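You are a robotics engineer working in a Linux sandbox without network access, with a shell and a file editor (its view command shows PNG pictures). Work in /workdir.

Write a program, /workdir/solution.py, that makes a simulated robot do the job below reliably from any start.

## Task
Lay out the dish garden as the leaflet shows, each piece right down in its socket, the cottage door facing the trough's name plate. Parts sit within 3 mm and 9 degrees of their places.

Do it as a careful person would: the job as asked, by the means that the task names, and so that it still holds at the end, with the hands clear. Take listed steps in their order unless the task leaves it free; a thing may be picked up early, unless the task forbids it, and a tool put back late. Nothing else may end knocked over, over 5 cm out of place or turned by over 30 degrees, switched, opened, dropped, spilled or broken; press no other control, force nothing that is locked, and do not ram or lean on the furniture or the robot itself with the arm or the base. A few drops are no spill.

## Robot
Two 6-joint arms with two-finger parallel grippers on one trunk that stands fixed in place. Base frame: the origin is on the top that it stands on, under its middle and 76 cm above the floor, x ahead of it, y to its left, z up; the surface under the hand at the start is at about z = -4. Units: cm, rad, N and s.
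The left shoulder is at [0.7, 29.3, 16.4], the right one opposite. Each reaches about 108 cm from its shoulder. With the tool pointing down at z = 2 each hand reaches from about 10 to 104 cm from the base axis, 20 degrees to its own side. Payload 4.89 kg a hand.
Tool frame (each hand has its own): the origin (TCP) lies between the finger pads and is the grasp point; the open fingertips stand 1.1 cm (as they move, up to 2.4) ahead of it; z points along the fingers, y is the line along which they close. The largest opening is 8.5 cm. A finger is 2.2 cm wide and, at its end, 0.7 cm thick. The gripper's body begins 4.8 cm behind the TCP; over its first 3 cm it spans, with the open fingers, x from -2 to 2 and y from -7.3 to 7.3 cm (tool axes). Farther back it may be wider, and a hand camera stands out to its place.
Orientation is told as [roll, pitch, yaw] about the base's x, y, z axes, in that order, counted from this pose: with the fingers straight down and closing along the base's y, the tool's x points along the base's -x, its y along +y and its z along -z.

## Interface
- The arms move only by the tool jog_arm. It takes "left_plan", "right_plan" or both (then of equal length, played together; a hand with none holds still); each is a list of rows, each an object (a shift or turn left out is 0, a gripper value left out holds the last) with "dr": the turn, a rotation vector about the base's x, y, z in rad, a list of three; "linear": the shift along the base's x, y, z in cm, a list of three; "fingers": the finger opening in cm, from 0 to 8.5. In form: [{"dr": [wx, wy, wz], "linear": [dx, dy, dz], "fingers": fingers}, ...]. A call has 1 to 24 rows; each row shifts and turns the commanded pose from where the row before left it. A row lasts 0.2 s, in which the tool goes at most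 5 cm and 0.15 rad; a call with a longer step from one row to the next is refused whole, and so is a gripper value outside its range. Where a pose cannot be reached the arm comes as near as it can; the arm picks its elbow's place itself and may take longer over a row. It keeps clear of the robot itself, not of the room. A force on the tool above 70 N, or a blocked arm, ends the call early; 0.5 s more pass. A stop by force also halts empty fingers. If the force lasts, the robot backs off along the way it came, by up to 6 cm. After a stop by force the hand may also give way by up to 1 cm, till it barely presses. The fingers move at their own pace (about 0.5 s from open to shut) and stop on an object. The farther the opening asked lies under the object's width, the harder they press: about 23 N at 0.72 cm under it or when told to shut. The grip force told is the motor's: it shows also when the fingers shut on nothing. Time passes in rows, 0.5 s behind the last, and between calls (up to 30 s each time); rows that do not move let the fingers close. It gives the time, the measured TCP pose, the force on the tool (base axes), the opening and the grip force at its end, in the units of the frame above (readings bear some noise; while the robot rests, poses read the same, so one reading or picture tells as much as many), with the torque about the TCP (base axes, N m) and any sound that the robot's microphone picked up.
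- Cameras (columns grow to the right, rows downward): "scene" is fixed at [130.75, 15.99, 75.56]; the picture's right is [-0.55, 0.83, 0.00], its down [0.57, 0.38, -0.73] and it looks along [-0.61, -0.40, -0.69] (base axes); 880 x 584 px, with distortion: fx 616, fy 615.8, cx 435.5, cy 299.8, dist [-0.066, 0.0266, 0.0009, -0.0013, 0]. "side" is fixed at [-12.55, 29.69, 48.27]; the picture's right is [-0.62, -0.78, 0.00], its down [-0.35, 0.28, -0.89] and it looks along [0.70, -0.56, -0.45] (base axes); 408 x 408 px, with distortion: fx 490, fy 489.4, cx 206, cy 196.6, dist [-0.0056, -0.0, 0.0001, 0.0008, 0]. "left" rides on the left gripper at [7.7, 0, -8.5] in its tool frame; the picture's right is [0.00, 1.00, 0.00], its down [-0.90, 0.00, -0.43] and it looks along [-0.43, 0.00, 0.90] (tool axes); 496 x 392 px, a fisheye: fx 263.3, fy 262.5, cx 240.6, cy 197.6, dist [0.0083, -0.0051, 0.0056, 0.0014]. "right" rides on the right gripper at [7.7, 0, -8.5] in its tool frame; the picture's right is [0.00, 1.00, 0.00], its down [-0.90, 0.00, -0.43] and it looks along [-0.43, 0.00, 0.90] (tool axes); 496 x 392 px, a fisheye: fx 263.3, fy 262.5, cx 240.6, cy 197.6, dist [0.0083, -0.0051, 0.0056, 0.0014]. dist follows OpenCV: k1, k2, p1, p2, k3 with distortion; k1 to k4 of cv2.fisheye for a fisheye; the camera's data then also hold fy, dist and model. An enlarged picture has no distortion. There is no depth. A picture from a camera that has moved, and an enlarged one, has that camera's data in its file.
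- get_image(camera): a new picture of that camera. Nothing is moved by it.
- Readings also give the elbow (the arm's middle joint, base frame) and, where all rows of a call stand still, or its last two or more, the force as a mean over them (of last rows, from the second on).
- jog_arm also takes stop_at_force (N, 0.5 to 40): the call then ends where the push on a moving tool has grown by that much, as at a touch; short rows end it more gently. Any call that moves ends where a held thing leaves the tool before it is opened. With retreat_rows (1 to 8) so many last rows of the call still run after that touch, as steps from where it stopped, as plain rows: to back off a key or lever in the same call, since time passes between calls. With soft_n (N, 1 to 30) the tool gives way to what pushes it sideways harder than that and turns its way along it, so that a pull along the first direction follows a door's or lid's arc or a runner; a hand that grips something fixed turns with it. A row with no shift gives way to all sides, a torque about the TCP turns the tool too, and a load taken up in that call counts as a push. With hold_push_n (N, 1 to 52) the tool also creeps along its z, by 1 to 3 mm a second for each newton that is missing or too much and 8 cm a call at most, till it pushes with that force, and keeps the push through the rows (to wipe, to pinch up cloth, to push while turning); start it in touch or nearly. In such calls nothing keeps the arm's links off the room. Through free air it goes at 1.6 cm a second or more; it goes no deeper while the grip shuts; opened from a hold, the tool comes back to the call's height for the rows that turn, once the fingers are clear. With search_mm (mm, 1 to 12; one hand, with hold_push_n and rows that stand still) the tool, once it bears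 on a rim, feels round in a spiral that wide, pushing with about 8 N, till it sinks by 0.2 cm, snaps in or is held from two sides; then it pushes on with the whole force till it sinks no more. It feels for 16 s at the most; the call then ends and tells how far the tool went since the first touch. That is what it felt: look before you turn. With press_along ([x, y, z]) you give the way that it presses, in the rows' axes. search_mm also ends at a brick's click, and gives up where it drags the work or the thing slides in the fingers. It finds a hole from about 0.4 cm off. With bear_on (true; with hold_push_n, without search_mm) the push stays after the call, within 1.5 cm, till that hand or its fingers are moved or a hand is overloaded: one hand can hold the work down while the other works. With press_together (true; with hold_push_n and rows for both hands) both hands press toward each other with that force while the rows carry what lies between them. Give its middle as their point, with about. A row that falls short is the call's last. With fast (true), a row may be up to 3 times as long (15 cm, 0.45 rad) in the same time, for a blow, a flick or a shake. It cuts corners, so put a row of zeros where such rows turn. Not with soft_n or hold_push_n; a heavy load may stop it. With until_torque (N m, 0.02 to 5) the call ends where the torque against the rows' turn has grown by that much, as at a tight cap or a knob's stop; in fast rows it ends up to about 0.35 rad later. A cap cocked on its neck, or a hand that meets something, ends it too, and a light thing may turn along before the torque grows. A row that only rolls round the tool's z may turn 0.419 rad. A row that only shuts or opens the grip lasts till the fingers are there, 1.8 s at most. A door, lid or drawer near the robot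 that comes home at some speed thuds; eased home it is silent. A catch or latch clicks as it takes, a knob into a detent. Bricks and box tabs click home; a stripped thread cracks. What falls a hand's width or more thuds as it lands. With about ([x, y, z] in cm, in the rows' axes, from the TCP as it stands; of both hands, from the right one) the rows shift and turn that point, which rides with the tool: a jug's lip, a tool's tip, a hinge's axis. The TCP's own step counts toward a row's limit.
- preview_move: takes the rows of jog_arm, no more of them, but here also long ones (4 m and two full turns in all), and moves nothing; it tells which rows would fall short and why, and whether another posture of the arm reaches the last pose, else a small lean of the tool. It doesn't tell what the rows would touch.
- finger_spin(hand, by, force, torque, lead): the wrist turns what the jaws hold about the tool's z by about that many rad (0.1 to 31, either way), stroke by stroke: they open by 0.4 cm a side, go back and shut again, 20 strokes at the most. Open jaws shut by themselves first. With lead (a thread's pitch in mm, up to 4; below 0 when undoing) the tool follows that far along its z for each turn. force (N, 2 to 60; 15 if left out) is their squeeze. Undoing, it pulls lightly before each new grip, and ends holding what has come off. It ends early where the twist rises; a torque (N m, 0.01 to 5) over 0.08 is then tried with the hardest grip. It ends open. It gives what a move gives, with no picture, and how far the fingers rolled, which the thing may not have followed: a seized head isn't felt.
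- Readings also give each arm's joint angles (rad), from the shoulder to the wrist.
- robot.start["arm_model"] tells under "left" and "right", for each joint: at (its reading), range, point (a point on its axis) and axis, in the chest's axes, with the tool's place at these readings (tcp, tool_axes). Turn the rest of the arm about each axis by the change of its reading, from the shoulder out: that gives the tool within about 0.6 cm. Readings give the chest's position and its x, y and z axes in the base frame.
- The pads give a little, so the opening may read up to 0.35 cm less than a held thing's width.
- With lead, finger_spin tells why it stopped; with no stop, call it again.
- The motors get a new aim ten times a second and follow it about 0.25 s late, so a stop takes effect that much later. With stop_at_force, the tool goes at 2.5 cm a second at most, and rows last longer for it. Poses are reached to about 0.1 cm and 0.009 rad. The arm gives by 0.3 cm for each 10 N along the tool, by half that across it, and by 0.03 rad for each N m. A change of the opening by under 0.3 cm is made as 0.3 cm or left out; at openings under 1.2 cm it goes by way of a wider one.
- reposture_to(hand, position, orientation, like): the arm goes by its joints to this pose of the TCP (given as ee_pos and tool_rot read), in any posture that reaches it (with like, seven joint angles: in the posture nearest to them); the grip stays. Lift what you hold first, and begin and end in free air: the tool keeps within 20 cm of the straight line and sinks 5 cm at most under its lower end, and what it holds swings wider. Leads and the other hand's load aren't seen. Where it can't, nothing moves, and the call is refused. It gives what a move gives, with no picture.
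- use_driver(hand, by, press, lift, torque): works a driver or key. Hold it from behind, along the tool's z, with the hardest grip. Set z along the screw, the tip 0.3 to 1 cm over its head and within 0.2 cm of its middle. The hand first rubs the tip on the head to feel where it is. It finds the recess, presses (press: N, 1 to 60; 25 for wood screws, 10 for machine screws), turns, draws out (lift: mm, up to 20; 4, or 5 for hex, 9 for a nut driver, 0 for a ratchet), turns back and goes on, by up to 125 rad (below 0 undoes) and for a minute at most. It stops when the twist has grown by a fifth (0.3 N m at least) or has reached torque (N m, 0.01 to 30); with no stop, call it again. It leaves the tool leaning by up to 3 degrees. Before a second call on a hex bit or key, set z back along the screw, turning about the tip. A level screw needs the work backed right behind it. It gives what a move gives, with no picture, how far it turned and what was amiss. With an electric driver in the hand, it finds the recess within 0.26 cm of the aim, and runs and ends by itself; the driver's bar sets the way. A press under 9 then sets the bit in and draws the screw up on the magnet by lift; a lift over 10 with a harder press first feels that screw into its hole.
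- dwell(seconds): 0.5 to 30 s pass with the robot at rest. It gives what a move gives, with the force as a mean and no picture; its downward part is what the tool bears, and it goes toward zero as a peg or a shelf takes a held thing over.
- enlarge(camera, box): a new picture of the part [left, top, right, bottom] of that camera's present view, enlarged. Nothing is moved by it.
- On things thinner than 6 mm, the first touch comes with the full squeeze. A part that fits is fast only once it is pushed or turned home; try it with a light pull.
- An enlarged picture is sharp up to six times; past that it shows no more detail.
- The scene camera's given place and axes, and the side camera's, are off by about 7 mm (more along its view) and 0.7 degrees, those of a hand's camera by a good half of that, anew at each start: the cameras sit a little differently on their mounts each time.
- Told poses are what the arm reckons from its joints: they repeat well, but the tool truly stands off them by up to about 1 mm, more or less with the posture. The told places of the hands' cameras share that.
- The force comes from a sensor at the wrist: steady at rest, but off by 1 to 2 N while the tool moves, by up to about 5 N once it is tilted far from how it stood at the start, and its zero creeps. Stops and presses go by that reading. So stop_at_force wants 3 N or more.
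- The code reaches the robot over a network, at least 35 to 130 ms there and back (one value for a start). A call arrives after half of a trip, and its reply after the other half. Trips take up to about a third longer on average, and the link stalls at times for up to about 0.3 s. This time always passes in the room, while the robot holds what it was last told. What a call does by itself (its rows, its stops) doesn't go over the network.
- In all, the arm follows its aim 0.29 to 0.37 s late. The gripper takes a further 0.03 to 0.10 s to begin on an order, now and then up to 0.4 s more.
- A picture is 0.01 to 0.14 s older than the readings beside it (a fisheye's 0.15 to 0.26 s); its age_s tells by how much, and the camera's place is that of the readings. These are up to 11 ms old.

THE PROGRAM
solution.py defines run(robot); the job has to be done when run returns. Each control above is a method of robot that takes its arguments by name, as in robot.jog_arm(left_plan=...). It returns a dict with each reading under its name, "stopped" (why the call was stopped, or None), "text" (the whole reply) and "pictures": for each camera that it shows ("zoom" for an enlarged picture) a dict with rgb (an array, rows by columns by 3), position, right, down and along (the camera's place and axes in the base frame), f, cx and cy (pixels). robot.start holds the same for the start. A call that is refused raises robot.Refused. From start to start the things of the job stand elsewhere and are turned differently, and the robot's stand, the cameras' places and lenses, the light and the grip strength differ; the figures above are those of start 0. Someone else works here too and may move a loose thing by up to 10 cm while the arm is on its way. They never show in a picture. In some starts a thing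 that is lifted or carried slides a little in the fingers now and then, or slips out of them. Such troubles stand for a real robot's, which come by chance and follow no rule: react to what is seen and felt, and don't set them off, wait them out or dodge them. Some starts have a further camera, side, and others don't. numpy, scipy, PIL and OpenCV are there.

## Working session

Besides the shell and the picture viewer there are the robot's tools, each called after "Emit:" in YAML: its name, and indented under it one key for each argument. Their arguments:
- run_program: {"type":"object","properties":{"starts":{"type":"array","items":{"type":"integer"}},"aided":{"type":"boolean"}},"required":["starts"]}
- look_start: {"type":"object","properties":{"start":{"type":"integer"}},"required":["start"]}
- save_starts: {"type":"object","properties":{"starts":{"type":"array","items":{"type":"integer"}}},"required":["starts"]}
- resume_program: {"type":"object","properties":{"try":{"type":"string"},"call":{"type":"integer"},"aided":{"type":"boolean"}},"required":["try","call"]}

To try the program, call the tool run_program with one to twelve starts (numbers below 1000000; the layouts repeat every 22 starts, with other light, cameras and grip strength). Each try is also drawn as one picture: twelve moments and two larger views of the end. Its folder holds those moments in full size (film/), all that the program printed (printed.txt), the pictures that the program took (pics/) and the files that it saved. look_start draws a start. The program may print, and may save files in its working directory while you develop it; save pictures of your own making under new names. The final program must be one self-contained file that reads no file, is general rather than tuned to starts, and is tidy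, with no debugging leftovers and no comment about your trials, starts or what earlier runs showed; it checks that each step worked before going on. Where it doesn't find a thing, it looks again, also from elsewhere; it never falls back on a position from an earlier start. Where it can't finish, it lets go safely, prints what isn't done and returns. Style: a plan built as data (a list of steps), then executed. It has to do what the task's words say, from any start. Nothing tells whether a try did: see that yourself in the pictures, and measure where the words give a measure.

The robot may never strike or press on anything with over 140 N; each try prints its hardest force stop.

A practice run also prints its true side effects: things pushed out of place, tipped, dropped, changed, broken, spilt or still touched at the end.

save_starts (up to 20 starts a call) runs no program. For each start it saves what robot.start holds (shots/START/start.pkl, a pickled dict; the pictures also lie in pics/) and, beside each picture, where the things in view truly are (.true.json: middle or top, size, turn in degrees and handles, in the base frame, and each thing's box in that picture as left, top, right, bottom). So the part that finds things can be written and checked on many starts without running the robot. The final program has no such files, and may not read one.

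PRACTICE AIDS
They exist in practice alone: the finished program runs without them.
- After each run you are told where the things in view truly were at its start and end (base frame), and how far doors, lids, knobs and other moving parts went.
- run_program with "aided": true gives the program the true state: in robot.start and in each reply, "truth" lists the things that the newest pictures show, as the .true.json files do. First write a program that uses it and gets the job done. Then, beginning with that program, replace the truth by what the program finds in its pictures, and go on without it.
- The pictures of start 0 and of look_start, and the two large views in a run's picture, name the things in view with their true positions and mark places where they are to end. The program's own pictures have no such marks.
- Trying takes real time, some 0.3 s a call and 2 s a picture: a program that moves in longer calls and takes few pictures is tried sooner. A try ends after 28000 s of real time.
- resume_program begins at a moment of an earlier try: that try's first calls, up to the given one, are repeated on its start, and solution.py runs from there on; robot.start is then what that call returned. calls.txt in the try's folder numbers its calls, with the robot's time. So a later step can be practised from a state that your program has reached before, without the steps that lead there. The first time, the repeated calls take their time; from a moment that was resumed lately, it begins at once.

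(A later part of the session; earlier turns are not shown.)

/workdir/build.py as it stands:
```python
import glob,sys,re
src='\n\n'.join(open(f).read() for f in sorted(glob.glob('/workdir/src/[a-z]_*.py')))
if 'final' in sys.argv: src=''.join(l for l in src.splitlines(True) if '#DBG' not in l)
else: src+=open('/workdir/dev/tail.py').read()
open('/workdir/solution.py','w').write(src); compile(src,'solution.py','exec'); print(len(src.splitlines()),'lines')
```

```bash
cd /workdir && cat src/g_kit.py src/h_bench.py
```

```text
# ---------------------------------------------------------------- the kit

def peg(paint, radius, length, chamfer, at=(0, 0)):
    return lathe(paint, [(radius - chamfer, 0), (radius, 1.6 * chamfer), (radius, length)], at, 16)


def plug_parts(paint, crown):
    return [lathe("soil", [(0.96, 0), (1.2, 0.5)]), lathe(paint, [(1.2, 0.5), (1.2, 2.86)]),
            lathe("leaves", [(0.95, 2.86), *crown], sides=10)]


def toadstool_parts(paint):
    return [peg("stem", 0.35, 1.15, 0.1), lathe("stem", [(0.55, 1.15), (0.45, 2.6)], sides=16),
            lathe(paint, [(1.15, 2.6), (1.25, 3.1), (1.15, 3.5), (0.88, 3.87), (0.45, 4.12), (0.1, 4.19)])]


PARTS = {
    "echeveria": plug_parts("teal", [(1.3, 3.4), (1.2, 4.2), (0.4, 5.0)]),
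    "nerve plant": plug_parts("pink", [(1.5, 3.3), (1.4, 4.3), (0.6, 4.8)]),
    "fern": plug_parts("lime", [(1.3, 3.8), (1.2, 5.0), (0.6, 5.5)]),
    "cottage": [
        stack("stone", [(2.05, 1.55, 0), (2.3, 1.8, 0.3), (2.3, 1.8, 1.05)]),
        stack("plaster", [(2.3, 1.8, 1.05), (2.3, 1.8, 4.2)]), stack("recess", [(1.46, 0.96, 4.1), (1.46, 0.96, 4.205)]),
        cuboid("blue", (0.5, 1.6), (1.7, 1.82), (1.07, 3.23)), cuboid("amber", (-1.72, -0.31), (1.7, 1.82), (2.0, 3.23))],
    "cottage roof": [
        stack("brick", [(1.25, 0.75, 0), (1.4, 0.9, 0.2), (1.4, 0.9, 0.7)]),
        stack("brick", [(2.7, 2.2, 0.7), (2.7, 2.2, 1.5), (2.7, 0, 3.3)]),
        stack("flue", [(0.55, 0.55, 2.75), (0.55, 0.55, 2.856), (0.55, 0, 3.306)], (-1.2, 0))],
    "chimney": [
        stack("stone", [(0.38, 0.38, 0), (0.5, 0.5, 0.2), (0.5, 0.5, 2.0)]), stack("stone", [(0.7, 0.7, 2.0), (0.7, 0.7, 3.4)]),
        lathe("clay", [(0.4, 3.4), (0.4, 3.5)], sides=12)],
    "beehive": [
        peg("soil", 0.5, 1.17, 0.15), lathe("straw", [(1.3, 1.17), (1.25, 1.96), (1.09, 2.76), (0.81, 3.46), (0.37, 4.1)])],
    "bridge": [
        peg("soil", 0.3, 1.7, 0.09, (-2.4, 0)), peg("soil", 0.3, 1.7, 0.09, (2.4, 0)),
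        *arch("deck", 3.1, (-0.97, 0.97), (1.4, 1.9), 0.8),
        *arch("rail", 3.1, (0.97, 1.21), (1.4, 3.0), 0.8), *arch("rail", 3.1, (-1.21, -0.97), (1.4, 3.0), 0.8)],
    "well": [
        stack("stone", [(1.1, 1.1, 0), (1.3, 1.3, 0.25), (1.3, 1.3, 0.9)]), lathe("stone", [(1.29, 0.9), (1.29, 2.4)]),
        lathe("water", [(0.9, 2.3), (0.9, 2.405)], sides=16),
        *[stack("timber", [(0.19, 0.19, 2.4), (0.19, 0.19, 4.0)], (x, 0)) for x in (-1.03, 1.03)],
        stack("timber", [(1.5, 1.3, 4.0), (1.5, 1.3, 4.1), (1.5, 0, 5.3)])],
    "yellow toadstool": toadstool_parts("yellow"),
    "red toadstool": toadstool_parts("red"),
    "fence": [
        *[lathe("white", [(0.3, 0), (0.3, 4.0)], (x, 0), 16) for x in (-2, 2)],
        *[stack("white", [(0.25, 0.22, 1.52), (0.25, 0.22, 3.74)], (x, 0)) for x in (-1.2, -0.4, 0.4, 1.2)],
        *[stack("white", [(2, 0.12, z - 0.17), (2, 0.12, z + 0.17)]) for z in (2.0, 3.1)]],
    "lantern post": [
        peg("stone", 0.5, 1.2, 0.16), lathe("stone", [(1.2, 1.2), (1.2, 1.73), (0.6, 2.12)]),
        lathe("stone", [(0.6, 2.12), (0.6, 3.6)], sides=16), lathe("stone", [(0.35, 3.6), (0.35, 4.1), (0.24, 4.3)], sides=16)],
    "firebox": [
        lathe("stone", [(1.15, 0), (1.15, 1.8)]), lathe("panes", [(1.16, 0.46), (1.16, 1.4)]),
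        lathe("stone", [(0.35, 1.8), (0.35, 2.2), (0.24, 2.4)], sides=16), lathe("bore", [(0.43, -0.005), (0.43, 0.1)], sides=16)],
    "lantern roof": [
        lathe("slate", [(1.7, 0), (1.7, 0.8), (0.48, 1.62)]), lathe("slate", [(0.48, 1.62), (0.3, 2.2)], sides=16)],
}


# Two faces by which a piece can be pinched: the yaw of the closing line from the piece's y, the width
# between them, their half length and heights, and the opening that passes all that is above them.
Pinch = namedtuple("Pinch", "yaw width half zs span")
PLUG_PINCHES = [Pinch(0, 2.4, 0, (0.5, 2.86), 4.2)]
CAP_PINCHES = [Pinch(0, 2.5, 0, (2.8, 3.3), 3.5)]
PINCHES = {
    "echeveria": PLUG_PINCHES, "nerve plant": PLUG_PINCHES, "fern": PLUG_PINCHES,
    "cottage": [Pinch(yaw, 3.6, 2.3, (0.3, 4.2), 4.7) for yaw in (0, 180)]
    + [Pinch(yaw, 4.6, 1.8, (0.3, 4.2), 5.7) for yaw in (90, 270)],
    "cottage roof": [Pinch(yaw, 4.4, 2.7, (0.7, 1.5), 5.5) for yaw in (0, 180)]
    + [Pinch(yaw, 5.4, 1.3, (0.7, 2.3), 6.5) for yaw in (90, 270)],
    "chimney": [Pinch(0, 1.4, 0.7, (2.0, 3.4), 2.5)],
    "beehive": [Pinch(0, 2.6, 0, (1.17, 1.96), 3.6)],
    "bridge": [Pinch(0, 2.42, 1.5, (2.2, 3.6), 3.5), Pinch(90, 6.2, 1.1, (1.4, 3.0), 7.3)],
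    "well": [Pinch(0, 2.6, 0, (0.9, 4.1), 3.7), Pinch(90, 3.0, 0.6, (4.0, 4.7), 4.1)],
    "yellow toadstool": CAP_PINCHES, "red toadstool": CAP_PINCHES,
    "fence": [Pinch(0, 0.44, 1.4, (1.5, 3.7), 2.0), Pinch(90, 4.6, 0, (0, 4.0), 5.6)],
    "lantern post": [Pinch(0, 1.2, 0, (2.12, 3.6), 2.3), Pinch(0, 2.4, 0, (1.2, 1.73), 3.4)],
    "firebox": [Pinch(0, 2.3, 0, (0, 1.8), 3.3)],
    "lantern roof": [Pinch(0, 3.4, 0, (0, 0.8), 4.4)],
}
PAD_HALF, PAD_LENGTH = 1.1, 3.75
Holds = namedtuple("Holds", "pinch tools costs")


def holds_of(body, pinch):
    """Tool poses, in the piece's frame, in which the pads take that pinch, each with a cost for being infirm."""
    tip, middle = fingertip(pinch.width), np.array([0, 0, np.mean(pinch.zs)])
    axes = spin(np.outer(np.arange(-170, 181, 10) * DEG, Y)) @ TOOL_DOWN
    on_pad = np.array([[x, 0, tip - bite] for x in (-0.6, 0, 0.6) for bite in (-0.4, 0, 0.25, 0.55, 0.9, 1.4)])
    tools = (pose(middle, axes)[:, None] @ pose(-on_pad)).reshape(-1, 4, 4)
    face = np.array([[x, 0, z] for x in np.linspace(-pinch.half, pinch.half, 15) for z in np.linspace(*pinch.zs, 15)])
    x, _, z = np.moveaxis(carry(inv(tools), face), -1, 0)
    inside = np.clip(np.minimum(PAD_HALF - np.abs(x), PAD_LENGTH / 2 - np.abs(z - tip + PAD_LENGTH / 2)), 0, 0.6)
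    cover = inside.sum(1) + 1e-9
    costs = 1 - cover / cover.max() + 0.4 * np.abs(inside @ face[:, 0]) / cover + 2 * (0.6 - inside.max(1))
    tools = pose(rotation=spin(pinch.yaw * DEG * Z)) @ tools
    balls = np.vstack([hand_balls(pinch.width + 0.15)] + [
        chain([x, y, tip + 0.2, 0], [x, y, tip - PAD_LENGTH, 0], 9)
        for x in np.linspace(-1.3, 1.3, 7) for y in np.array([-1, 1]) * (pinch.width / 2 + 0.09)])
    tools, costs = tools[inside.max(1) > 0.3], costs[inside.max(1) > 0.3]
    free = np.array([np.all(body.distance(carry(tool, balls[:, :3])) > balls[:, 3]) for tool in tools])
    return Holds(pinch, tools[free], costs[free])


def bulk_of(corners):
    """An upright drum or block round these corners, whichever is smaller."""
    low, high = corners.min(0), corners.max(0)
    middle = (low + high)[:2] / 2
    radius = np.linalg.norm(corners[:, :2] - middle, axis=1).max()
    if np.pi * radius ** 2 < np.prod((high - low)[:2]):
        return drum(radius, (low[2], high[2]), middle)
    return block(*zip(low, high))


class Kind:
    """A sort of piece: its shape, how often it repeats round its upright axis (0: round), and its telltale paint."""

    def __init__(self, name, repeats, mark):
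        self.name, self.repeats, self.mark = name, repeats, PAINT_NAMES.index(mark)
        parts = PARTS[name]
        self.shape = Shape(parts)
        self.body = Shape([part for part in parts if part.paint != "leaves"])
        self.bulk = [bulk_of(part.corners) for part in parts] if len(parts) < 7 else [bulk_of(self.shape.corners)]
        self.same = pose(rotation=spin(np.outer(np.linspace(0, 2 * np.pi, repeats or 24, endpoint=False), Z)))

    @cached_property
    def holds(self):
        return [holds_of(self.body, pinch) for pinch in PINCHES[self.name]]

    def yaws(self, step):
        return np.arange(0, 360 / self.repeats, step) * DEG if self.repeats else np.zeros(1)

    def upright(self):
        return spin(np.outer(self.yaws(15), Z))

    def look_alikes(self):
        """Turns about its middle after which the piece may look much the same."""
        turns = [np.pi * X] + [np.pi / 2 * Z, np.pi * Y] * (self.repeats in (1, 2))
        return [pose(self.shape.middle, spin(turn)) @ pose(-self.shape.middle) for turn in turns]

    def tumbled(self):
        """Rotations that cover all the ways in which the piece can lie."""
        leans = [spin(heading * Z) @ spin(tilt * DEG * Y) for tilt in (25, 50, 70, 90, 110, 135, 160, 180)
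                 for heading in np.linspace(0, 2 * np.pi, int(1.5 + 15 * np.sin(tilt * DEG)), endpoint=False)]
        return (np.array(leans)[:, None] @ spin(np.outer(self.yaws(30), Z))).reshape(-1, 3, 3)


class Lump:
    """Stands in for a piece that is to be pinched just anyhow, between level jaws."""

    def __init__(self, width, height, span):
        self.shape = self.body = Shape([lathe("wood", [(width / 2, 0), (width / 2, height)])])
        self.same = pose(rotation=spin(np.outer(np.arange(0, 360, 15) * DEG, Z)))
        self.holds = [holds_of(self.body, Pinch(0, width, 0, (0.35 * height, 0.55 * height), span))]


KINDS = {kind.name: kind for kind in (
    Kind("echeveria", 0, "teal"), Kind("nerve plant", 0, "pink"), Kind("fern", 0, "lime"),
    Kind("cottage", 1, "plaster"), Kind("cottage roof", 1, "brick"), Kind("chimney", 4, "stone"),
    Kind("beehive", 0, "straw"), Kind("bridge", 2, "rail"), Kind("well", 2, "stone"),
    Kind("yellow toadstool", 0, "yellow"), Kind("red toadstool", 0, "red"), Kind("fence", 2, "white"),
    Kind("lantern post", 0, "stone"), Kind("firebox", 0, "stone"), Kind("lantern roof", 0, "slate"),
)}
# ---------------------------------------------------------------- the trough, its board, and what hides them

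ROUND_SOCKETS = [(-10.8, -5.6, 1.2), (-6.0, -5.5, 1.2), (2.0, -5.5, 1.2), (-10.6, 0.0, 0.5), (-5.2, 1.2, 0.3),
                 (-0.4, 1.2, 0.3), (11.0, 1.4, 0.35), (-10.1, 5.8, 0.5), (-5.6, 6.2, 0.35),
                 (1.8, 6.6, 0.3), (5.8, 6.6, 0.3), (8.0, 6.6, 0.3), (12.0, 6.6, 0.3)]
SQUARE_SOCKETS = [(8.7, -4.5, 2.31, 1.81), (4.7, 1.7, 1.31, 1.31)]
RING_Z, RING_WIDTH = 0.665, 0.383
# The blocks on the board that the kit came in: middle, half sizes and top.
HOLDERS = [(-47.25, -12.5, 1.15, 1.15, -1.8), (-39.25, -12.5, 2.0, 2.0, -2.0), (-47.25, 1.9, 3.25, 0.86, -1.8),
           (-39.25, 1.9, 2.86, 0.86, -1.8), (-39.25, -5.2, 2.86, 0.86, -1.8), (-39.25, 9.0, 1.85, 1.85, -2.0),
           (-31.25, 9.0, 0.97, 0.97, -1.8), (-31.25, 1.9, 1.15, 1.15, -1.8), (-31.25, -5.2, 0.97, 0.97, -1.8),
           (20.8, 9.0, 1.15, 1.15, -1.8), (20.8, -5.2, 1.85, 1.85, -2.0), (20.8, -12.5, 1.85, 1.85, -2.0)]
BENCH = [block(TABLE_X, TABLE_Y, (-80, TABLE_Z)), block(BOARD_X, BOARD_Y, (-9, BOARD_Z)),
         block(TROUGH_X, TROUGH_Y, (-9, MOSS_Z)),
         *[block((x - 0.35, x + 0.35), TROUGH_Y, (-9, TROUGH_TOP)) for x in (-13.55, 13.55)],
         *[block(TROUGH_X, (y - 0.35, y + 0.35), (-9, TROUGH_TOP)) for y in (-9.05, 9.05)],
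         *[block((x - a, x + a), (y - b, y + b), (-9, top)) for x, y, a, b, top in HOLDERS]]


def ring_parts():
    parts = []
    for paint, grown, zs in (("ring", RING_WIDTH, (RING_Z - 0.004, RING_Z)), ("moss", 0, (RING_Z - 0.002, RING_Z + 0.002))):
        parts += [lathe(paint, [(r + grown, z) for z in zs], (x, y), 16 if r < 1 else 24) for x, y, r in ROUND_SOCKETS]
        parts += [stack(paint, [(a + grown, b + grown, z) for z in zs], (x, y)) for x, y, a, b in SQUARE_SOCKETS]
    return parts


def shape_of(solids):
    signs = np.array([[i, j, k] for i in (-1, 1) for j in (-1, 1) for k in (-1, 1)])
    return Shape([Part("wood", carry(solid.frame, signs * solid.half)) for solid in solids])


def hull_of(balls):
    ways = unit([[i, j, k] for i in (-1, 0, 1) for j in (-1, 0, 1) for k in (-1, 0, 1) if (i + j + k) % 2])
    return Part("wood", (balls[:, None, :3] + 1.15 * balls[:, None, 3:] * ways).reshape(-1, 3))


RINGS = Shape(ring_parts())
BOARD = Shape([cuboid("wood", BOARD_X, BOARD_Y, (TABLE_Z, BOARD_Z))])
SCREENS = [shape_of(BENCH[1:]), shape_of([FURNITURE[name] for name in ("leaflet", "counter")])]
IMPASSABLE = BENCH[:3] + [FURNITURE[name] for name in ("leaflet", "leaflet stand", "wall", "counter", "robot's table")]
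LINK_SHAPES = [Shape([hull_of(balls[k:k + 4]) for k in range(0, len(balls) - 1, 3)]) for balls in LINK_BALLS]


@lru_cache(maxsize=None)
def finger_shape(opening):
    face, tip = opening / 2, fingertip(opening)
    finger = [cuboid("wood", (-1.15, 1.15), (face, face + 0.8), (tip - 3.8, tip)),
              stack("wood", [(0.8, 0.35, tip - 0.4), (0.9, 0.75, tip - 1.6), (0.9, 0.75, tip - 4)], (0, face + 0.8)),
              hull_of(finger_balls(opening)[38:54])]
    return Shape(finger + [Part("wood", part.corners * [1, -1, 1]) for part in finger])


def arm_blockers(side, q, tool, opening, own_camera):
    """The shapes of an arm; for the camera that rides on it, only its fingers matter."""
    fingers = [(finger_shape(round(opening, 1)), tool)]
    if own_camera:
        return fingers
    links = [(shape, MIRROR[side] @ frame[0]) for shape, frame in zip(LINK_SHAPES, link_frames(q))]
    return fingers + links + [(HAND_SHAPE, tool)]


HAND_SHAPE = Shape([hull_of(BODY_BALLS)])


def within(points, xs, ys, border=0.0):
    return ((np.abs(points[..., 0] - np.mean(xs)) < np.ptp(xs) / 2 + border)
            & (np.abs(points[..., 1] - np.mean(ys)) < np.ptp(ys) / 2 + border))


def ground_under(trough, points):
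    """The height of the table, the board or the moss under points."""
    local = carry(inv(trough), points)
    return np.select([within(local, TROUGH_X, TROUGH_Y), within(local, BOARD_X, BOARD_Y)], [MOSS_Z, BOARD_Z], TABLE_Z)


def level_grid(xs, ys, z, cell):
    x, y = np.meshgrid(np.arange(xs[0], xs[1] + 1e-6, cell), np.arange(ys[0], ys[1] + 1e-6, cell))
    return np.stack([x, y, np.full(x.shape, z)], axis=-1)


def moss_pattern(points):
    """Where, among level points of the trough's frame, moss is to be seen."""
    sockets = [drum(r, (-9, 9), (x, y)) for x, y, r in ROUND_SOCKETS]
    sockets += [block((x - a, x + a), (y - b, y + b), (-9, 9)) for x, y, a, b in SQUARE_SOCKETS]
    rings = np.abs(distance_to(sockets, points, 1.0) - RING_WIDTH / 2) < 0.3
    stream = np.abs(points[..., 0] + 2.8) < 0.8
    return np.float32(within(points, (-13.2, 13.2), (-8.7, 8.7)) & ~rings & ~stream)


def spot_trough(view, middle, span, yaws, cell):
    """The trough's pose that suits a view best within `span` of `middle`, and how well it does."""
    half = 18.0
    points = level_grid(*((at - span - half, at + span + half) for at in middle[:2]), RING_Z, cell)
    pixels = view.project(points)[0]
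    moss = likeness(view.colours(view.sample(pixels, cell * view.sharpness(middle))), PAINT_NAMES.index("moss"))
    moss = np.float32(moss * view.holds(pixels))
    square = level_grid((-half, half), (-half, half), 0, cell)
    best = (-1.0, None)
    for yaw in yaws:
        pattern = moss_pattern(square @ spin(yaw * Z))
        scores = cv2.matchTemplate(moss, pattern, cv2.TM_CCOEFF) / (pattern.var() * pattern.size)
        _, score, _, (column, row) = cv2.minMaxLoc(scores)
        if score > best[0]:
            best = (score, pose([*(points[row, column, :2] + half), 0], spin(yaw * Z)))
    return best


def yaw_of(frame):
    return np.arctan2(frame[1, 0], frame[0, 0])


def find_trough(view):
    """The trough's pose in a wide view of the table, or None."""
    _, rough = spot_trough(view, np.array([60.0, 0, 0]), 55, np.arange(0, 180, 5) * DEG, 0.5)
    yaws = yaw_of(rough) + (np.arange(-4, 5) + [[0], [180]]).ravel() * DEG
    score, frame = spot_trough(view, rough[:3, 3], 3, yaws, 0.2)
    return frame if score > 0.4 else None


def calibrate(trough, views):
    """Sets the mounts and colour casts of the views' cameras by the rings on the moss; gives the trough's pose."""
    cameras = list({view.camera.name: view.camera for view in views}.values())
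    owners = [[camera.name for camera in cameras].index(view.camera.name) for view in views]
    spreads = np.r_[3.0, 3.0, 0.02, np.concatenate([MOUNT_SPREADS[camera.name == "scene"] for camera in cameras]),
                    np.full(3 * len(views), 0.04)]
    seen = []
    for view in views:
        rough = spot_trough(view, trough[:3, 3], 3.5, yaw_of(trough) + np.arange(-1, 2) * DEG, 0.15)[1]
        fit = refine(RINGS, Fit(rough, [np.zeros(3)]), [view], near(rough, 0.7, 0.02), (0.4, 0.2))
        match = match_edges(view, visible_edges(RINGS, fit.frame, view, 0.4), 0.1)
        trust = np.abs(misses(match, fit.frame, fit.shifts[0])) < 0.1
        seen.append((match._replace(weights=match.weights * trust), view.eye))

    def unpack(values):
        mounts = values[3:3 + 6 * len(cameras)].reshape(-1, 6)
        return (nudged(trough, np.r_[values[:2], 0, 0, 0, values[2]]), pose(mounts[:, :3], spin(mounts[:, 3:])),
                values[3 + mounts.size:].reshape(-1, 3))

    def residuals(scaled):
        frame, mounts, shifts = unpack(scaled * spreads)
        return np.concatenate([scaled] + [
            misses(match, eye @ inv(view.told @ mounts[owner]) @ shifted(frame, shift)) * match.weights / EDGE_NOISE
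            for view, owner, shift, (match, eye) in zip(views, owners, shifts, seen)])

    trough, mounts, _ = unpack(least_squares(residuals, np.zeros(len(spreads)), max_nfev=8).x * spreads)
    board = carry(trough, np.vstack([level_grid((-25, 24), (11, 15), BOARD_Z, 0.5).reshape(-1, 3),
                                     level_grid((-22, -16), (-14, 11), BOARD_Z, 0.5).reshape(-1, 3)]))
    for camera, mount in zip(cameras, mounts):
        camera.mount = mount
        samples = np.vstack([view.sample(view.project(board)[0][None])[0][view.shows(board)]
                             for view in views if view.camera is camera])
        if len(samples) > 50:
            camera.cast = np.float32(np.median(colours_of(samples), axis=0) - BOARD_COLOUR)
    return trough


MOUNT_SPREADS = {False: [0.3, 0.3, 0.6, 0.006, 0.006, 0.006], True: [0.6, 0.6, 1.0, 0.012, 0.012, 0.012]}
```

```bash
cd /workdir && cat src/i_finding.py src/j_moves.py
```

```text
# ---------------------------------------------------------------- finding pieces

Finding = namedtuple("Finding", "quality frame standing")
UNSEEN = Finding(0.0, None, False)
SURE, LIKELY = 0.75, 0.55
HALF_TURN = pose(rotation=spin(np.pi * Z))


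def tilt_of(frame):
    return angle_between(frame[..., :3, 2], Z)


def standing_on(level, frame):
    """A prior: the piece stands upright at this level, near this pose."""
    def prior(other):
        return np.r_[other[:2, 2] / 0.004, (other[2, 3] - level) / 0.04, other[:2, 3] - frame[:2, 3]]
    return prior


def best_of(findings):
    return max([UNSEEN, *findings], key=lambda finding: finding.quality)


def facing(shape, frame, views):
    """How much better the colours suit this pose than the one half a turn on, over the cm2 where they differ."""
    total = 0.0
    for view in views:
        patch = Patch(view, carry(frame, shape.middle), shape.radius + 0.5, 0.1)
        (depths, ours), (_, theirs) = (patch.paints(shape, turned[:3, :3]) for turned in (frame, frame @ HALF_TURN))
        cells = (ours != theirs) & (np.minimum(ours, theirs) > LEAVES) & (patch.open_range > depths - 0.2)
        if cells.any():
            (a, peak_a), (b, peak_b) = (paint_density(patch.colours[cells], paints[cells]) for paints in (ours, theirs))
            total += np.log((a / peak_a + 0.01) / (b / peak_b + 0.01)).sum() * patch.cell ** 2
    return total


class Search:
    """Looks in some views for a piece of a kind whose middle is within `span` of a spot."""

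    def __init__(self, kind, views, spot, span, trough):
        self.kind, self.shape, self.views, self.trough = kind, kind.shape, views, trough
        steps = np.arange(-span, span + 1e-6, 0.2)
        places = spot + np.stack(np.meshgrid(steps, steps, np.arange(-2.1, 2.2, 0.3)), axis=-1).reshape(-1, 3)
        self.places = places[distance_to(IMPASSABLE, carry(inv(trough), places), 1.0) > 0.2]
        self.heights = self.places[:, 2] - ground_under(trough, self.places)
        self.patches = [Patch(view, spot, self.shape.radius + 2.0 + span, 0.2) for view in views]
        self.worths = [min(np.sqrt(view.sharpness(spot) / 40), 1) for view in views]
        size = len(self.patches[0].shown) - len(self.patches[0].grid(self.shape.radius + 0.5)) + 1
        self.lookups = [np.clip(np.round(patch.cells(self.places)).astype(int) + size // 2, 0, size - 1) @ [1, size]
                        for patch in self.patches]

    def placed(self, rotation, count=None):
        """The score and pose of the best place for this rotation, by the paints in the first `count` views."""
        if not len(self.places):
            return -1.0, None
        agreed = counted = 0.0
        for patch, worth, lookup in zip(self.patches[:count], self.worths, self.lookups):
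            score, share = patch.scores(self.shape, rotation)
            agreed, counted = agreed + (worth * score * share).ravel()[lookup], counted + (worth * share).ravel()[lookup]
        gap = np.abs(self.heights + ((self.kind.body.corners - self.shape.middle) @ rotation[2]).min())
        scores = agreed / np.maximum(counted, 0.3) - 0.08 * np.minimum(gap, 1.5)
        best = scores.argmax()
        return scores[best], pose(self.places[best] - rotation @ self.shape.middle, rotation)

    def rough(self, rotations, count):
        if len(rotations) > 100:
            rotations = sorted(rotations, key=lambda rotation: -self.placed(rotation, 1)[0])[:60]
        found = sorted((self.placed(rotation) for rotation in rotations), key=lambda entry: -entry[0])
        return [frame for score, frame in found[:count] if score > max(0.25, found[0][0] - 0.2)]

    def settle(self, frame, standing):
        """What comes of fitting the piece's edges, starting at this pose."""
        level = min((TABLE_Z, BOARD_Z, MOSS_Z), key=lambda z: abs(z - frame[2, 3]))
        prior = standing_on(level, frame) if standing else near(frame, 0.4, 0.3, about=self.shape.middle)
        fit = refine(self.shape, Fit(frame, np.zeros((len(self.views), 3))), self.views, prior, (0.5, 0.3, 0.15))
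        if self.kind.repeats == 1 and facing(self.shape, fit.frame, self.views) < 0:
            fit = fit._replace(frame=fit.frame @ HALF_TURN)
        sunk = -distance_to(IMPASSABLE, carry(inv(self.trough) @ fit.frame, self.kind.body.corners), 1.0).min()
        doubt = 0.3 * max(sunk - 0.4, 0) + (0 if standing else 0.04 + 0.015 * tilt_of(fit.frame))
        return Finding(quality(self.shape, fit, self.views) - doubt, fit.frame, standing)

    def standing(self):
        return best_of(self.settle(frame, True) for frame in self.rough(self.kind.upright(), 2))

    def around(self, frame):
        """The best finding that starts from about this pose's rotation, or from one that looks alike."""
        turned = [self.placed((frame @ turn)[:3, :3])[1] for turn in [np.eye(4)] + self.kind.look_alikes()]
        return best_of(self.settle(start, False) for start in turned if start is not None)

    def upright_or_leaning(self):
        standing = self.standing()
        return best_of([standing, self.settle(standing.frame, False)]) if standing.quality > 0 else standing

    def tumbled(self):
        frames = self.rough(np.concatenate([self.kind.upright(), self.kind.tumbled()]), 6)
        best = best_of(self.settle(frame, False) for frame in frames)
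        return best_of([best, self.around(best.frame)]) if best.quality > 0.35 else best


def marked_spots(view, marks, trough):
    """For each of these paints, the places on the table where the view shows a patch of it, with its strength."""
    cell = 0.3
    points = carry(trough, level_grid((TABLE_X[0] - 3, TABLE_X[1]), (TABLE_Y[0], TABLE_Y[1] + 2), 0, cell))
    points[..., 2] = ground_under(trough, points) + 1.6
    shown = view.shows(points) & (distance_to(IMPASSABLE[3:], carry(inv(trough), points), 2.0) > 0.9)
    if not shown.any():
        return {}
    colours = view.colours(view.sample(view.project(points)[0], 0.2 * np.median(view.sharpness(points[shown]))))
    spots = {}
    for mark in marks:
        like = np.float32(likeness(colours, mark) * shown)
        blobs = cv2.GaussianBlur(like, (0, 0), 0.7 / cell) - cv2.GaussianBlur(like, (0, 0), 2.5 / cell)
        peaks = (blobs > 0.12) & (blobs >= cv2.dilate(blobs, np.ones((15, 15), np.uint8)))
        spots[mark] = list(zip(blobs[peaks], points[peaks]))
    return spots


def views_of(views, spot, count=2):
    """The views that show a spot best, each from another place."""
    probes = spot + 1.5 * np.vstack([np.eye(3), -np.eye(3)[:2], np.zeros(3)])
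    ranked = sorted(((view.shows(probes).mean() ** 2 * np.sqrt(view.sharpness(spot)), index)
                     for index, view in enumerate(views)), reverse=True)
    chosen = []
    for worth, index in ranked:
        sight = views[index].eye[:3, 3] - spot
        if worth > 0.4 and all(angle_between(sight, other.eye[:3, 3] - spot) > 0.1 for other in chosen):
            chosen.append(views[index])
    return chosen[:count]


@dataclass(eq=False)
class Piece:
    """A piece of the kit: its step in the plan, its pose where that is known, and how well it is known."""
    kind: Kind
    step: tuple = None
    frame: np.ndarray = None
    standing: bool = False
    studied: bool = False
    seated: bool = False
    false_spots: list = field(default_factory=list)

    @property
    def middle(self):
        return carry(self.frame, self.kind.shape.middle)

    def found(self, finding, studied=False):
        self.frame, self.standing, self.studied, self.seated = finding.frame, finding.standing, studied, False


def in_the_way(pieces, but=None):
    return [(piece.kind.shape, piece.frame) for piece in pieces if piece.frame is not None and piece is not but]


def is_taken(pieces, point):
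    return any(shape.distance(carry(inv(frame), point)) < 0.5 for shape, frame in in_the_way(pieces))


def discover(pieces, new_views, other_views, trough):
    """Looks through the new views for the pieces whose places aren't known, the surest first."""
    marks = {piece.kind.mark for piece in pieces if piece.frame is None}
    spots = {mark: [] for mark in marks}
    for view in new_views:
        for mark, found in marked_spots(view.behind(in_the_way(pieces)), marks, trough).items():
            spots[mark] += found
    for thorough, enough in ((False, SURE), (True, LIKELY)):
        views = [view.behind(in_the_way(pieces)) for view in new_views + other_views]
        offers = []
        for kind in dict.fromkeys(piece.kind for piece in pieces if piece.frame is None):
            for spot in [spot for spot in distinct(spots[kind.mark]) if not is_taken(pieces, spot)][:8]:
                if chosen := views_of(views, spot):
                    search = Search(kind, chosen, spot, 2.6, trough)
                    offers.append((best_of([search.standing(), search.tumbled() if thorough else UNSEEN]), kind))
        for finding, kind in sorted(offers, key=lambda offer: -offer[0].quality):
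            piece = next((piece for piece in pieces if piece.kind is kind and piece.frame is None), None)
            if piece and finding.quality > enough:
                middle = carry(finding.frame, kind.shape.middle)
                disproved = finding.quality < SURE and any(np.linalg.norm(middle - spot) < 2 for spot in piece.false_spots)
                if not disproved and not is_taken(pieces, middle):
                    piece.found(finding)
                    note("found", piece, finding)  #DBG


def distinct(spots):
    """The spots by falling strength, without those that lie by a stronger one."""
    kept = []
    for _, spot in sorted(spots, key=lambda entry: -entry[0]):
        if all(np.linalg.norm(spot - other) > 2.2 for other in kept):
            kept.append(spot)
    return kept
# ---------------------------------------------------------------- choosing how to take a piece and where to put it

# `take` is the tool's pose at the piece, `put` its pose where the piece is set down. A move's `purpose` is
# to seat the piece, to stage it on the open table for a better hold, or to fetch it there by any pinch.
Move = namedtuple("Move", "cost side pinch take put postures purpose")
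NO_MOVE = Move(np.inf, *[None] * 6)
Reach = namedtuple("Reach", "costs low high")
STAGE_AIMS = [(-14, 25), (-30, 26), (2, 25)]
GOOD_MOVE, STAGING_COST, FETCHING_COST = 4.0, 1.5, 5.0


def top_of(solid):
    return solid.frame[2, 3] + np.abs(solid.frame[2, :3]) @ solid.half


def ceiling_at(space, point):
    """The height above which a hand or its load is free to travel near a point."""
    tops = [top_of(solid) for solid in space.tall if np.linalg.norm((solid.frame[:3, 3] - point)[:2]) < 8]
    return max([CLUTTER_TOP] + tops) + MARGIN + 0.2


def raised(space, tools, balls):
    """Tool poses lifted straight up, till these balls that ride on the tool are free to travel."""
    lowest = (carry(tools, balls[:, :3])[..., 2] - balls[:, 3]).min(-1)
    ceiling = ceiling_at(space, tools.reshape(-1, 4, 4)[0, :3, 3])
    return shifted(tools, np.maximum(ceiling - lowest, 2.0)[..., None] * Z)


def squared(kind, frame):
    """The frame of a round piece turned about its own axis so that its y is level."""
    if kind.repeats or tilt_of(frame) < 0.01:
        return frame
    return frame @ pose(rotation=spin(np.arctan2(frame[2, 1], frame[2, 0]) * Z))


def shortfall(room, least, enough):
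    """A cost that is 0 from `enough` on, grows to 1 at `least`, and is infinite below."""
    return np.where(room < least, np.inf, np.clip((enough - room) / (enough - least), 0, 1))


def cheapest(moves):
    return min([NO_MOVE, *moves], key=lambda move: move.cost)


class Planner:
    """Weighs all holds of both hands on a kind of piece, at poses where it is or might be put."""

    def __init__(self, space, kind, others):
        self.space, self.kind, self.others = space, kind, others
        self.ground = placed(BENCH, space.trough)
        self.things = space.furniture() + [
            solid for other in others for drop in (0, 1.5) for solid in placed(other.kind.bulk, shifted(other.frame, -drop * Z))]
        self.known = {}

    def reaches(self, frame):
        """For each pinch and hand, the cost and the joints of every hold in every like position of the piece."""
        key = frame.tobytes()
            self.known[key] = [self._reach(frame, holds) for holds in self.kind.holds]

    def _reach(self, frame, holds):
        tools = (frame @ self.kind.same @ holds.tools[:, None]).reshape(-1, 4, 4)
        middle, pinch = carry(frame, self.kind.body.middle), holds.pinch
        tilts = angle_between(tools[:, :3, 2], -Z)
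        sight = unit(carry(tools, CAMERA_IN_TOOL[:3, 3]) - middle)
        costs = np.where(tilts < 75 * DEG, 0.4 * tilts ** 2 + 0.25 * sight[:, 2] ** 2 + np.abs(tools[:, 2, 1]), np.inf)
        high = raised(self.space, tools, coarse_hand_balls(pinch.span))
        clear = ceiling_at(self.space, middle) - carry(frame, self.kind.shape.corners)[:, 2].min()
        high[:, 2, 3] = np.maximum(high[:, 2, 3], tools[:, 2, 3] + clear)
        joints = {side: self._joints(side, tools, high, np.isfinite(costs)) for side in SIDES}
        costs[np.isnan(joints["left"][0, :, 0]) & np.isnan(joints["right"][0, :, 0])] = np.inf
        corners = np.array([[x, sign * (pinch.width / 2 + y), fingertip(pinch.width), 0]
                            for x in (-PAD_HALF, PAD_HALF) for y in (0, 0.6) for sign in (-1, 1)])
        hand = np.vstack([hand_balls(pinch.span), LINK_BALLS[4]])
        for solids, balls, least, enough in ((self.ground, corners, 0.12, 0.4), (self.ground, hand, 0.12, 0.4),
                                             (self.things, hand, 0.25, 1.2)):
            live = np.flatnonzero(np.isfinite(costs))
            solids = [solid for solid in solids if distance_to([solid], middle, 30.0) < 30]
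            gaps = distance_to(solids, carry(tools[live], balls[:, :3]), 6.0) - balls[:, 3]
            costs[live] += 0.5 * shortfall(gaps.min(1), least, enough)
        shape = (len(holds.tools), len(self.kind.same))
        return {side: Reach((costs + self._arm_costs(side, q, np.isfinite(costs))).reshape(shape),
                            *np.nan_to_num(q).reshape(2, *shape, 6)) for side, q in joints.items()}

    @staticmethod
    def _joints(side, low, high, wanted):
        """The joints at the low and the high poses; not a number where the arm can't go from one to the other."""
        joints = np.full((2, len(low), 6), np.nan)
        (below, low_ok), (above, high_ok) = joints_for(side, low[wanted]), joints_for(side, high[wanted])
        good = low_ok & high_ok & (joint_distance(below, above) < 50) & (np.minimum(wrist_reach(below), wrist_reach(above)) > 9)
        joints[:, np.flatnonzero(wanted)[good]] = below[good], above[good]
        return joints

    def _arm_costs(self, side, joints, wanted):
        costs = np.where(wanted & np.isfinite(joints[0, :, 0]), 0, np.inf)
        for postures, least in zip(joints, (-MARGIN, 0)):
            live = np.flatnonzero(np.isfinite(costs))
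            if len(live):
                q = postures[live]
                room = self.space.link_room(side, q)
                costs[live] += (0.2 * shortfall(room, least, 3.0) + 1.5 * np.maximum(-room, 0)
                                + 0.3 * shortfall(np.minimum(q - JOINT_LOW, JOINT_HIGH - q).min(1), 0, 0.25))
        return costs

    def hop(self, start, end, purpose):
        """The cheapest move of the piece from one pose to another."""
        moves, same = [], self.kind.same
        for holds, here, there in zip(self.kind.holds, self.reaches(start), self.reaches(end)):
            for side in SIDES:
                first, second, rows = here[side], there[side], np.arange(len(holds.tools))
                taking = first.costs + joint_distance(first.high, self.space.postures[side]) / 300
                i = taking.argmin(1)
                leaving = second.costs + joint_distance(second.high, first.high[rows, i][:, None]) / 300
                j = leaving.argmin(1)
                costs = holds.costs + taking[rows, i] + leaving[rows, j]
                k = costs.argmin()
                postures = np.array([first.high[k, i[k]], first.low[k, i[k]], second.high[k, j[k]], second.low[k, j[k]]])
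                moves.append(Move(costs[k], side, holds.pinch, start @ same[i[k]] @ holds.tools[k],
                                  end @ same[j[k]] @ holds.tools[k], postures, purpose))
        return cheapest(moves)

    @cached_property
    def stage_spots(self):
        """Free spots on the open table, where a piece can be set down to be taken anew."""
        offsets = level_grid((-6, 6), (-2, 8), 0, 2.0).reshape(-1, 3)
        grids = [carry(self.space.trough, offsets + [*aim, TABLE_Z]) for aim in STAGE_AIMS]
        return [grid[np.argmax(distance_to(self.things, grid + 1.5 * Z, 8.0) - 0.05 * np.linalg.norm(offsets, axis=1))]
                for grid in grids]

    def stagings(self, spot, upright):
        """Poses in which the piece stands, or lies, at a spot."""
        if upright:
            turns = spin(np.outer(np.arange(0, 180, 45) * DEG if self.kind.repeats else [0], Z))
        else:
            sides = spin(np.pi / 2 * Y) @ spin(np.outer([0, np.pi / 2] if self.kind.repeats in (1, 2) else [0], Z))
            turns = (spin(np.outer(np.arange(0, 360, 45) * DEG, Z))[:, None] @ sides).reshape(-1, 3, 3)
        return [pose(spot - (self.kind.body.corners @ turn[2]).min() * Z, turn) for turn in turns]

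    def way(self, start, goal, lying=True):
        """The first move of the cheapest way to the goal, by way of lying and standing on the open table if need be."""
        best = self.hop(start, goal, "seat")
        for upright in (True, False)[:1 + lying]:
            for spot in self.stage_spots:
                if best.cost < (GOOD_MOVE if best.purpose == "seat" else 2 * GOOD_MOVE + STAGING_COST):
                    return best
                for stage in self.stagings(spot, upright):
                    move = self.hop(start, stage, "stage")
                    if move.cost < best.cost:
                        onward = self.hop(stage, goal, "seat") if upright else self.way(stage, goal, False)
                        best = cheapest([best, move._replace(cost=move.cost + STAGING_COST + onward.cost)])
        return best

    def fetch(self, frame):
        """A move that pinches the piece from any side, however it lies, and takes it to the open table."""
        corners = carry(frame, self.kind.body.corners)
        middle = np.array([*carry(frame, self.kind.body.middle)[:2], corners[:, 2].min()])
        spread = np.linalg.norm(carry(frame, self.kind.shape.corners)[:, :2] - middle[:2], axis=1).max()
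        lump = Lump(np.ptp(self.kind.body.corners, axis=0).min(), np.ptp(corners[:, 2]), min(2 * spread + 0.6, WIDEST))
        planner = Planner(self.space, lump, self.others)
        move = cheapest(planner.hop(pose(middle, spin(turn * DEG * Z)), pose(self.stage_spots[0]), "fetch") for turn in (0, 5, 10))
        return move._replace(cost=move.cost + FETCHING_COST + GOOD_MOVE)

    def best(self, frame, goal):
        move = self.way(squared(self.kind, frame), goal)
        for turn in (5, 10):
            if move.cost > 2 * GOOD_MOVE + STAGING_COST and not self.kind.repeats and tilt_of(frame) < 0.1:
                move = cheapest([move, self.way(frame @ pose(rotation=spin(turn * DEG * Z)), goal, False)])
        return move if move.side else self.fetch(frame)
```

```bash
cd /workdir && python build.py
```

```text
2106 lines
```

Emit:
run_program:
  starts: [1,6]
  aided: true

```text
start 1: the program ran to its end; ended at 1248 s after 604 calls; force stops 0; side effects: none; picture: runs/013_start1/film.png
truly, at the start (base frame, cm): cottage middle [36.9, -44.4, -1.9], turned 130.0 degrees; cottage roof middle [50.0, -11.9, -1.1], turned 136.0 degrees; cottage chimney middle [52.0, -17.9, -1.1], turned -129.0 degrees; plug fern middle [83.2, -10.7, 0.1], turned 139.0 degrees; garden toadstool middle [29.6, -10.9, -0.7], turned 146.0 degrees; picket fence middle [35.5, -29.5, -0.8], turned -180.0 degrees; wishing well middle [54.6, -33.0, -0.1], turned -2.0 degrees; plug nerve plant middle [104.7, -41.7, -1.5], turned -125.0 degrees; lantern post middle [22.1, -37.2, -1.8], turned -67.0 degrees; picket fence middle [35.5, -22.4, -0.8], turned -180.0 degrees; garden bridge middle [29.8, -33.5, -0.9], turned 72.0 degrees; lantern firebox middle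 [99.1, -25.3, -1.6], turned 175.0 degrees; garden toadstool middle [73.0, -9.3, -0.7], turned -10.0 degrees; plug echeveria middle [19.3, -10.6, -1.4], turned -61.0 degrees; lantern roof middle [56.9, -9.3, -1.7], turned -162.0 degrees; straw beehive middle [104.7, -16.8, -2.0], turned -50.0 degrees
truly, at the end (base frame, cm): cottage middle [83.6, -28.8, 1.9], turned -179.0 degrees; cottage roof middle [83.6, -28.8, 5.0], turned 180.0 degrees; cottage chimney middle [82.4, -28.7, 6.7], turned -179.0 degrees; plug fern middle [76.9, -30.0, 2.3], turned 80.0 degrees; garden toadstool middle [85.7, -22.9, 1.5], turned 167.0 degrees; picket fence middle [78.5, -17.8, 1.4], turned -180.0 degrees; wishing well middle [79.5, -22.7, 2.5], turned 0.0 degrees; plug nerve plant middle [68.7, -30.0, 1.9], turned 125.0 degrees; lantern post middle [64.6, -18.8, 1.6], turned 61.0 degrees; picket fence middle [84.7, -17.7, 1.4], turned -179.0 degrees; garden bridge middle [72.0, -23.3, 1.3], turned -179.0 degrees; lantern firebox middle [64.6, -18.8, 4.2], turned 88.0 degrees; garden toadstool middle [69.1, -18.3, 1.5], turned 1.0 degrees; plug echeveria middle [64.2, -30.2, 2.0], turned 59.0 degrees; lantern roof middle [64.6, -18.7, 5.9], turned -174.0 degrees; straw beehive middle [64.2, -24.5, 1.5], turned 29.0 degrees

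start 6: the program ran to its end; ended at 1629 s after 733 calls; force stops 0; side effects: none; picture: runs/013_start6/film.png
truly, at the start (base frame, cm): cottage middle [47.2, -29.6, -0.7], turned -144.0 degrees; cottage roof middle [39.1, -37.7, -2.3], turned 2.0 degrees; cottage chimney middle [58.4, -21.1, -1.1], turned 57.0 degrees; plug fern middle [104.6, -16.2, 0.1], turned 62.0 degrees; garden toadstool middle [58.3, -13.4, -0.7], turned -104.0 degrees; picket fence middle [40.5, -24.5, -0.8], turned 180.0 degrees; wishing well middle [25.7, -26.8, -1.3], turned 117.0 degrees; plug nerve plant middle [92.1, -39.5, -1.5], turned -48.0 degrees; lantern post middle [55.9, -1.1, -1.8], turned -114.0 degrees; picket fence middle [40.5, -17.4, -0.8], turned 180.0 degrees; garden bridge middle [25.9, -6.9, -2.1], turned 104.0 degrees; lantern firebox middle [109.3, -34.1, -2.8], turned 4.0 degrees; garden toadstool middle [76.6, -0.4, -1.9], turned 46.0 degrees; plug echeveria middle [36.8, -5.3, -0.2], turned 23.0 degrees; lantern roof middle [50.0, -13.0, -1.7], turned -131.0 degrees; straw beehive middle [72.8, -5.2, -0.8], turned -57.0 degrees
truly, at the end (base frame, cm): cottage middle [87.6, -23.6, 1.9], turned -179.0 degrees; cottage roof middle [87.6, -23.6, 5.0], turned -179.0 degrees; cottage chimney middle [86.5, -23.6, 6.7], turned 91.0 degrees; plug fern middle [81.0, -24.7, 2.3], turned -68.0 degrees; garden toadstool middle [89.8, -17.7, 1.5], turned -97.0 degrees; picket fence middle [88.6, -12.5, 1.4], turned 1.0 degrees; wishing well middle [83.6, -17.6, 2.5], turned -179.0 degrees; plug nerve plant middle [92.1, -39.5, -1.5], turned -48.0 degrees; lantern post middle [69.9, -13.2, 2.8], turned -167.0 degrees; picket fence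 middle [76.7, 10.5, -3.7], turned -165.0 degrees; garden bridge middle [76.1, -18.2, 1.3], turned -179.0 degrees; lantern firebox middle [109.3, -34.1, -2.8], turned 4.0 degrees; garden toadstool middle [73.1, -13.3, 1.5], turned 13.0 degrees; plug echeveria middle [68.3, -25.0, 2.0], turned 108.0 degrees; lantern roof middle [65.8, 5.7, -2.9], turned -115.0 degrees; straw beehive middle [68.3, -19.6, 1.5], turned -147.0 degrees
```

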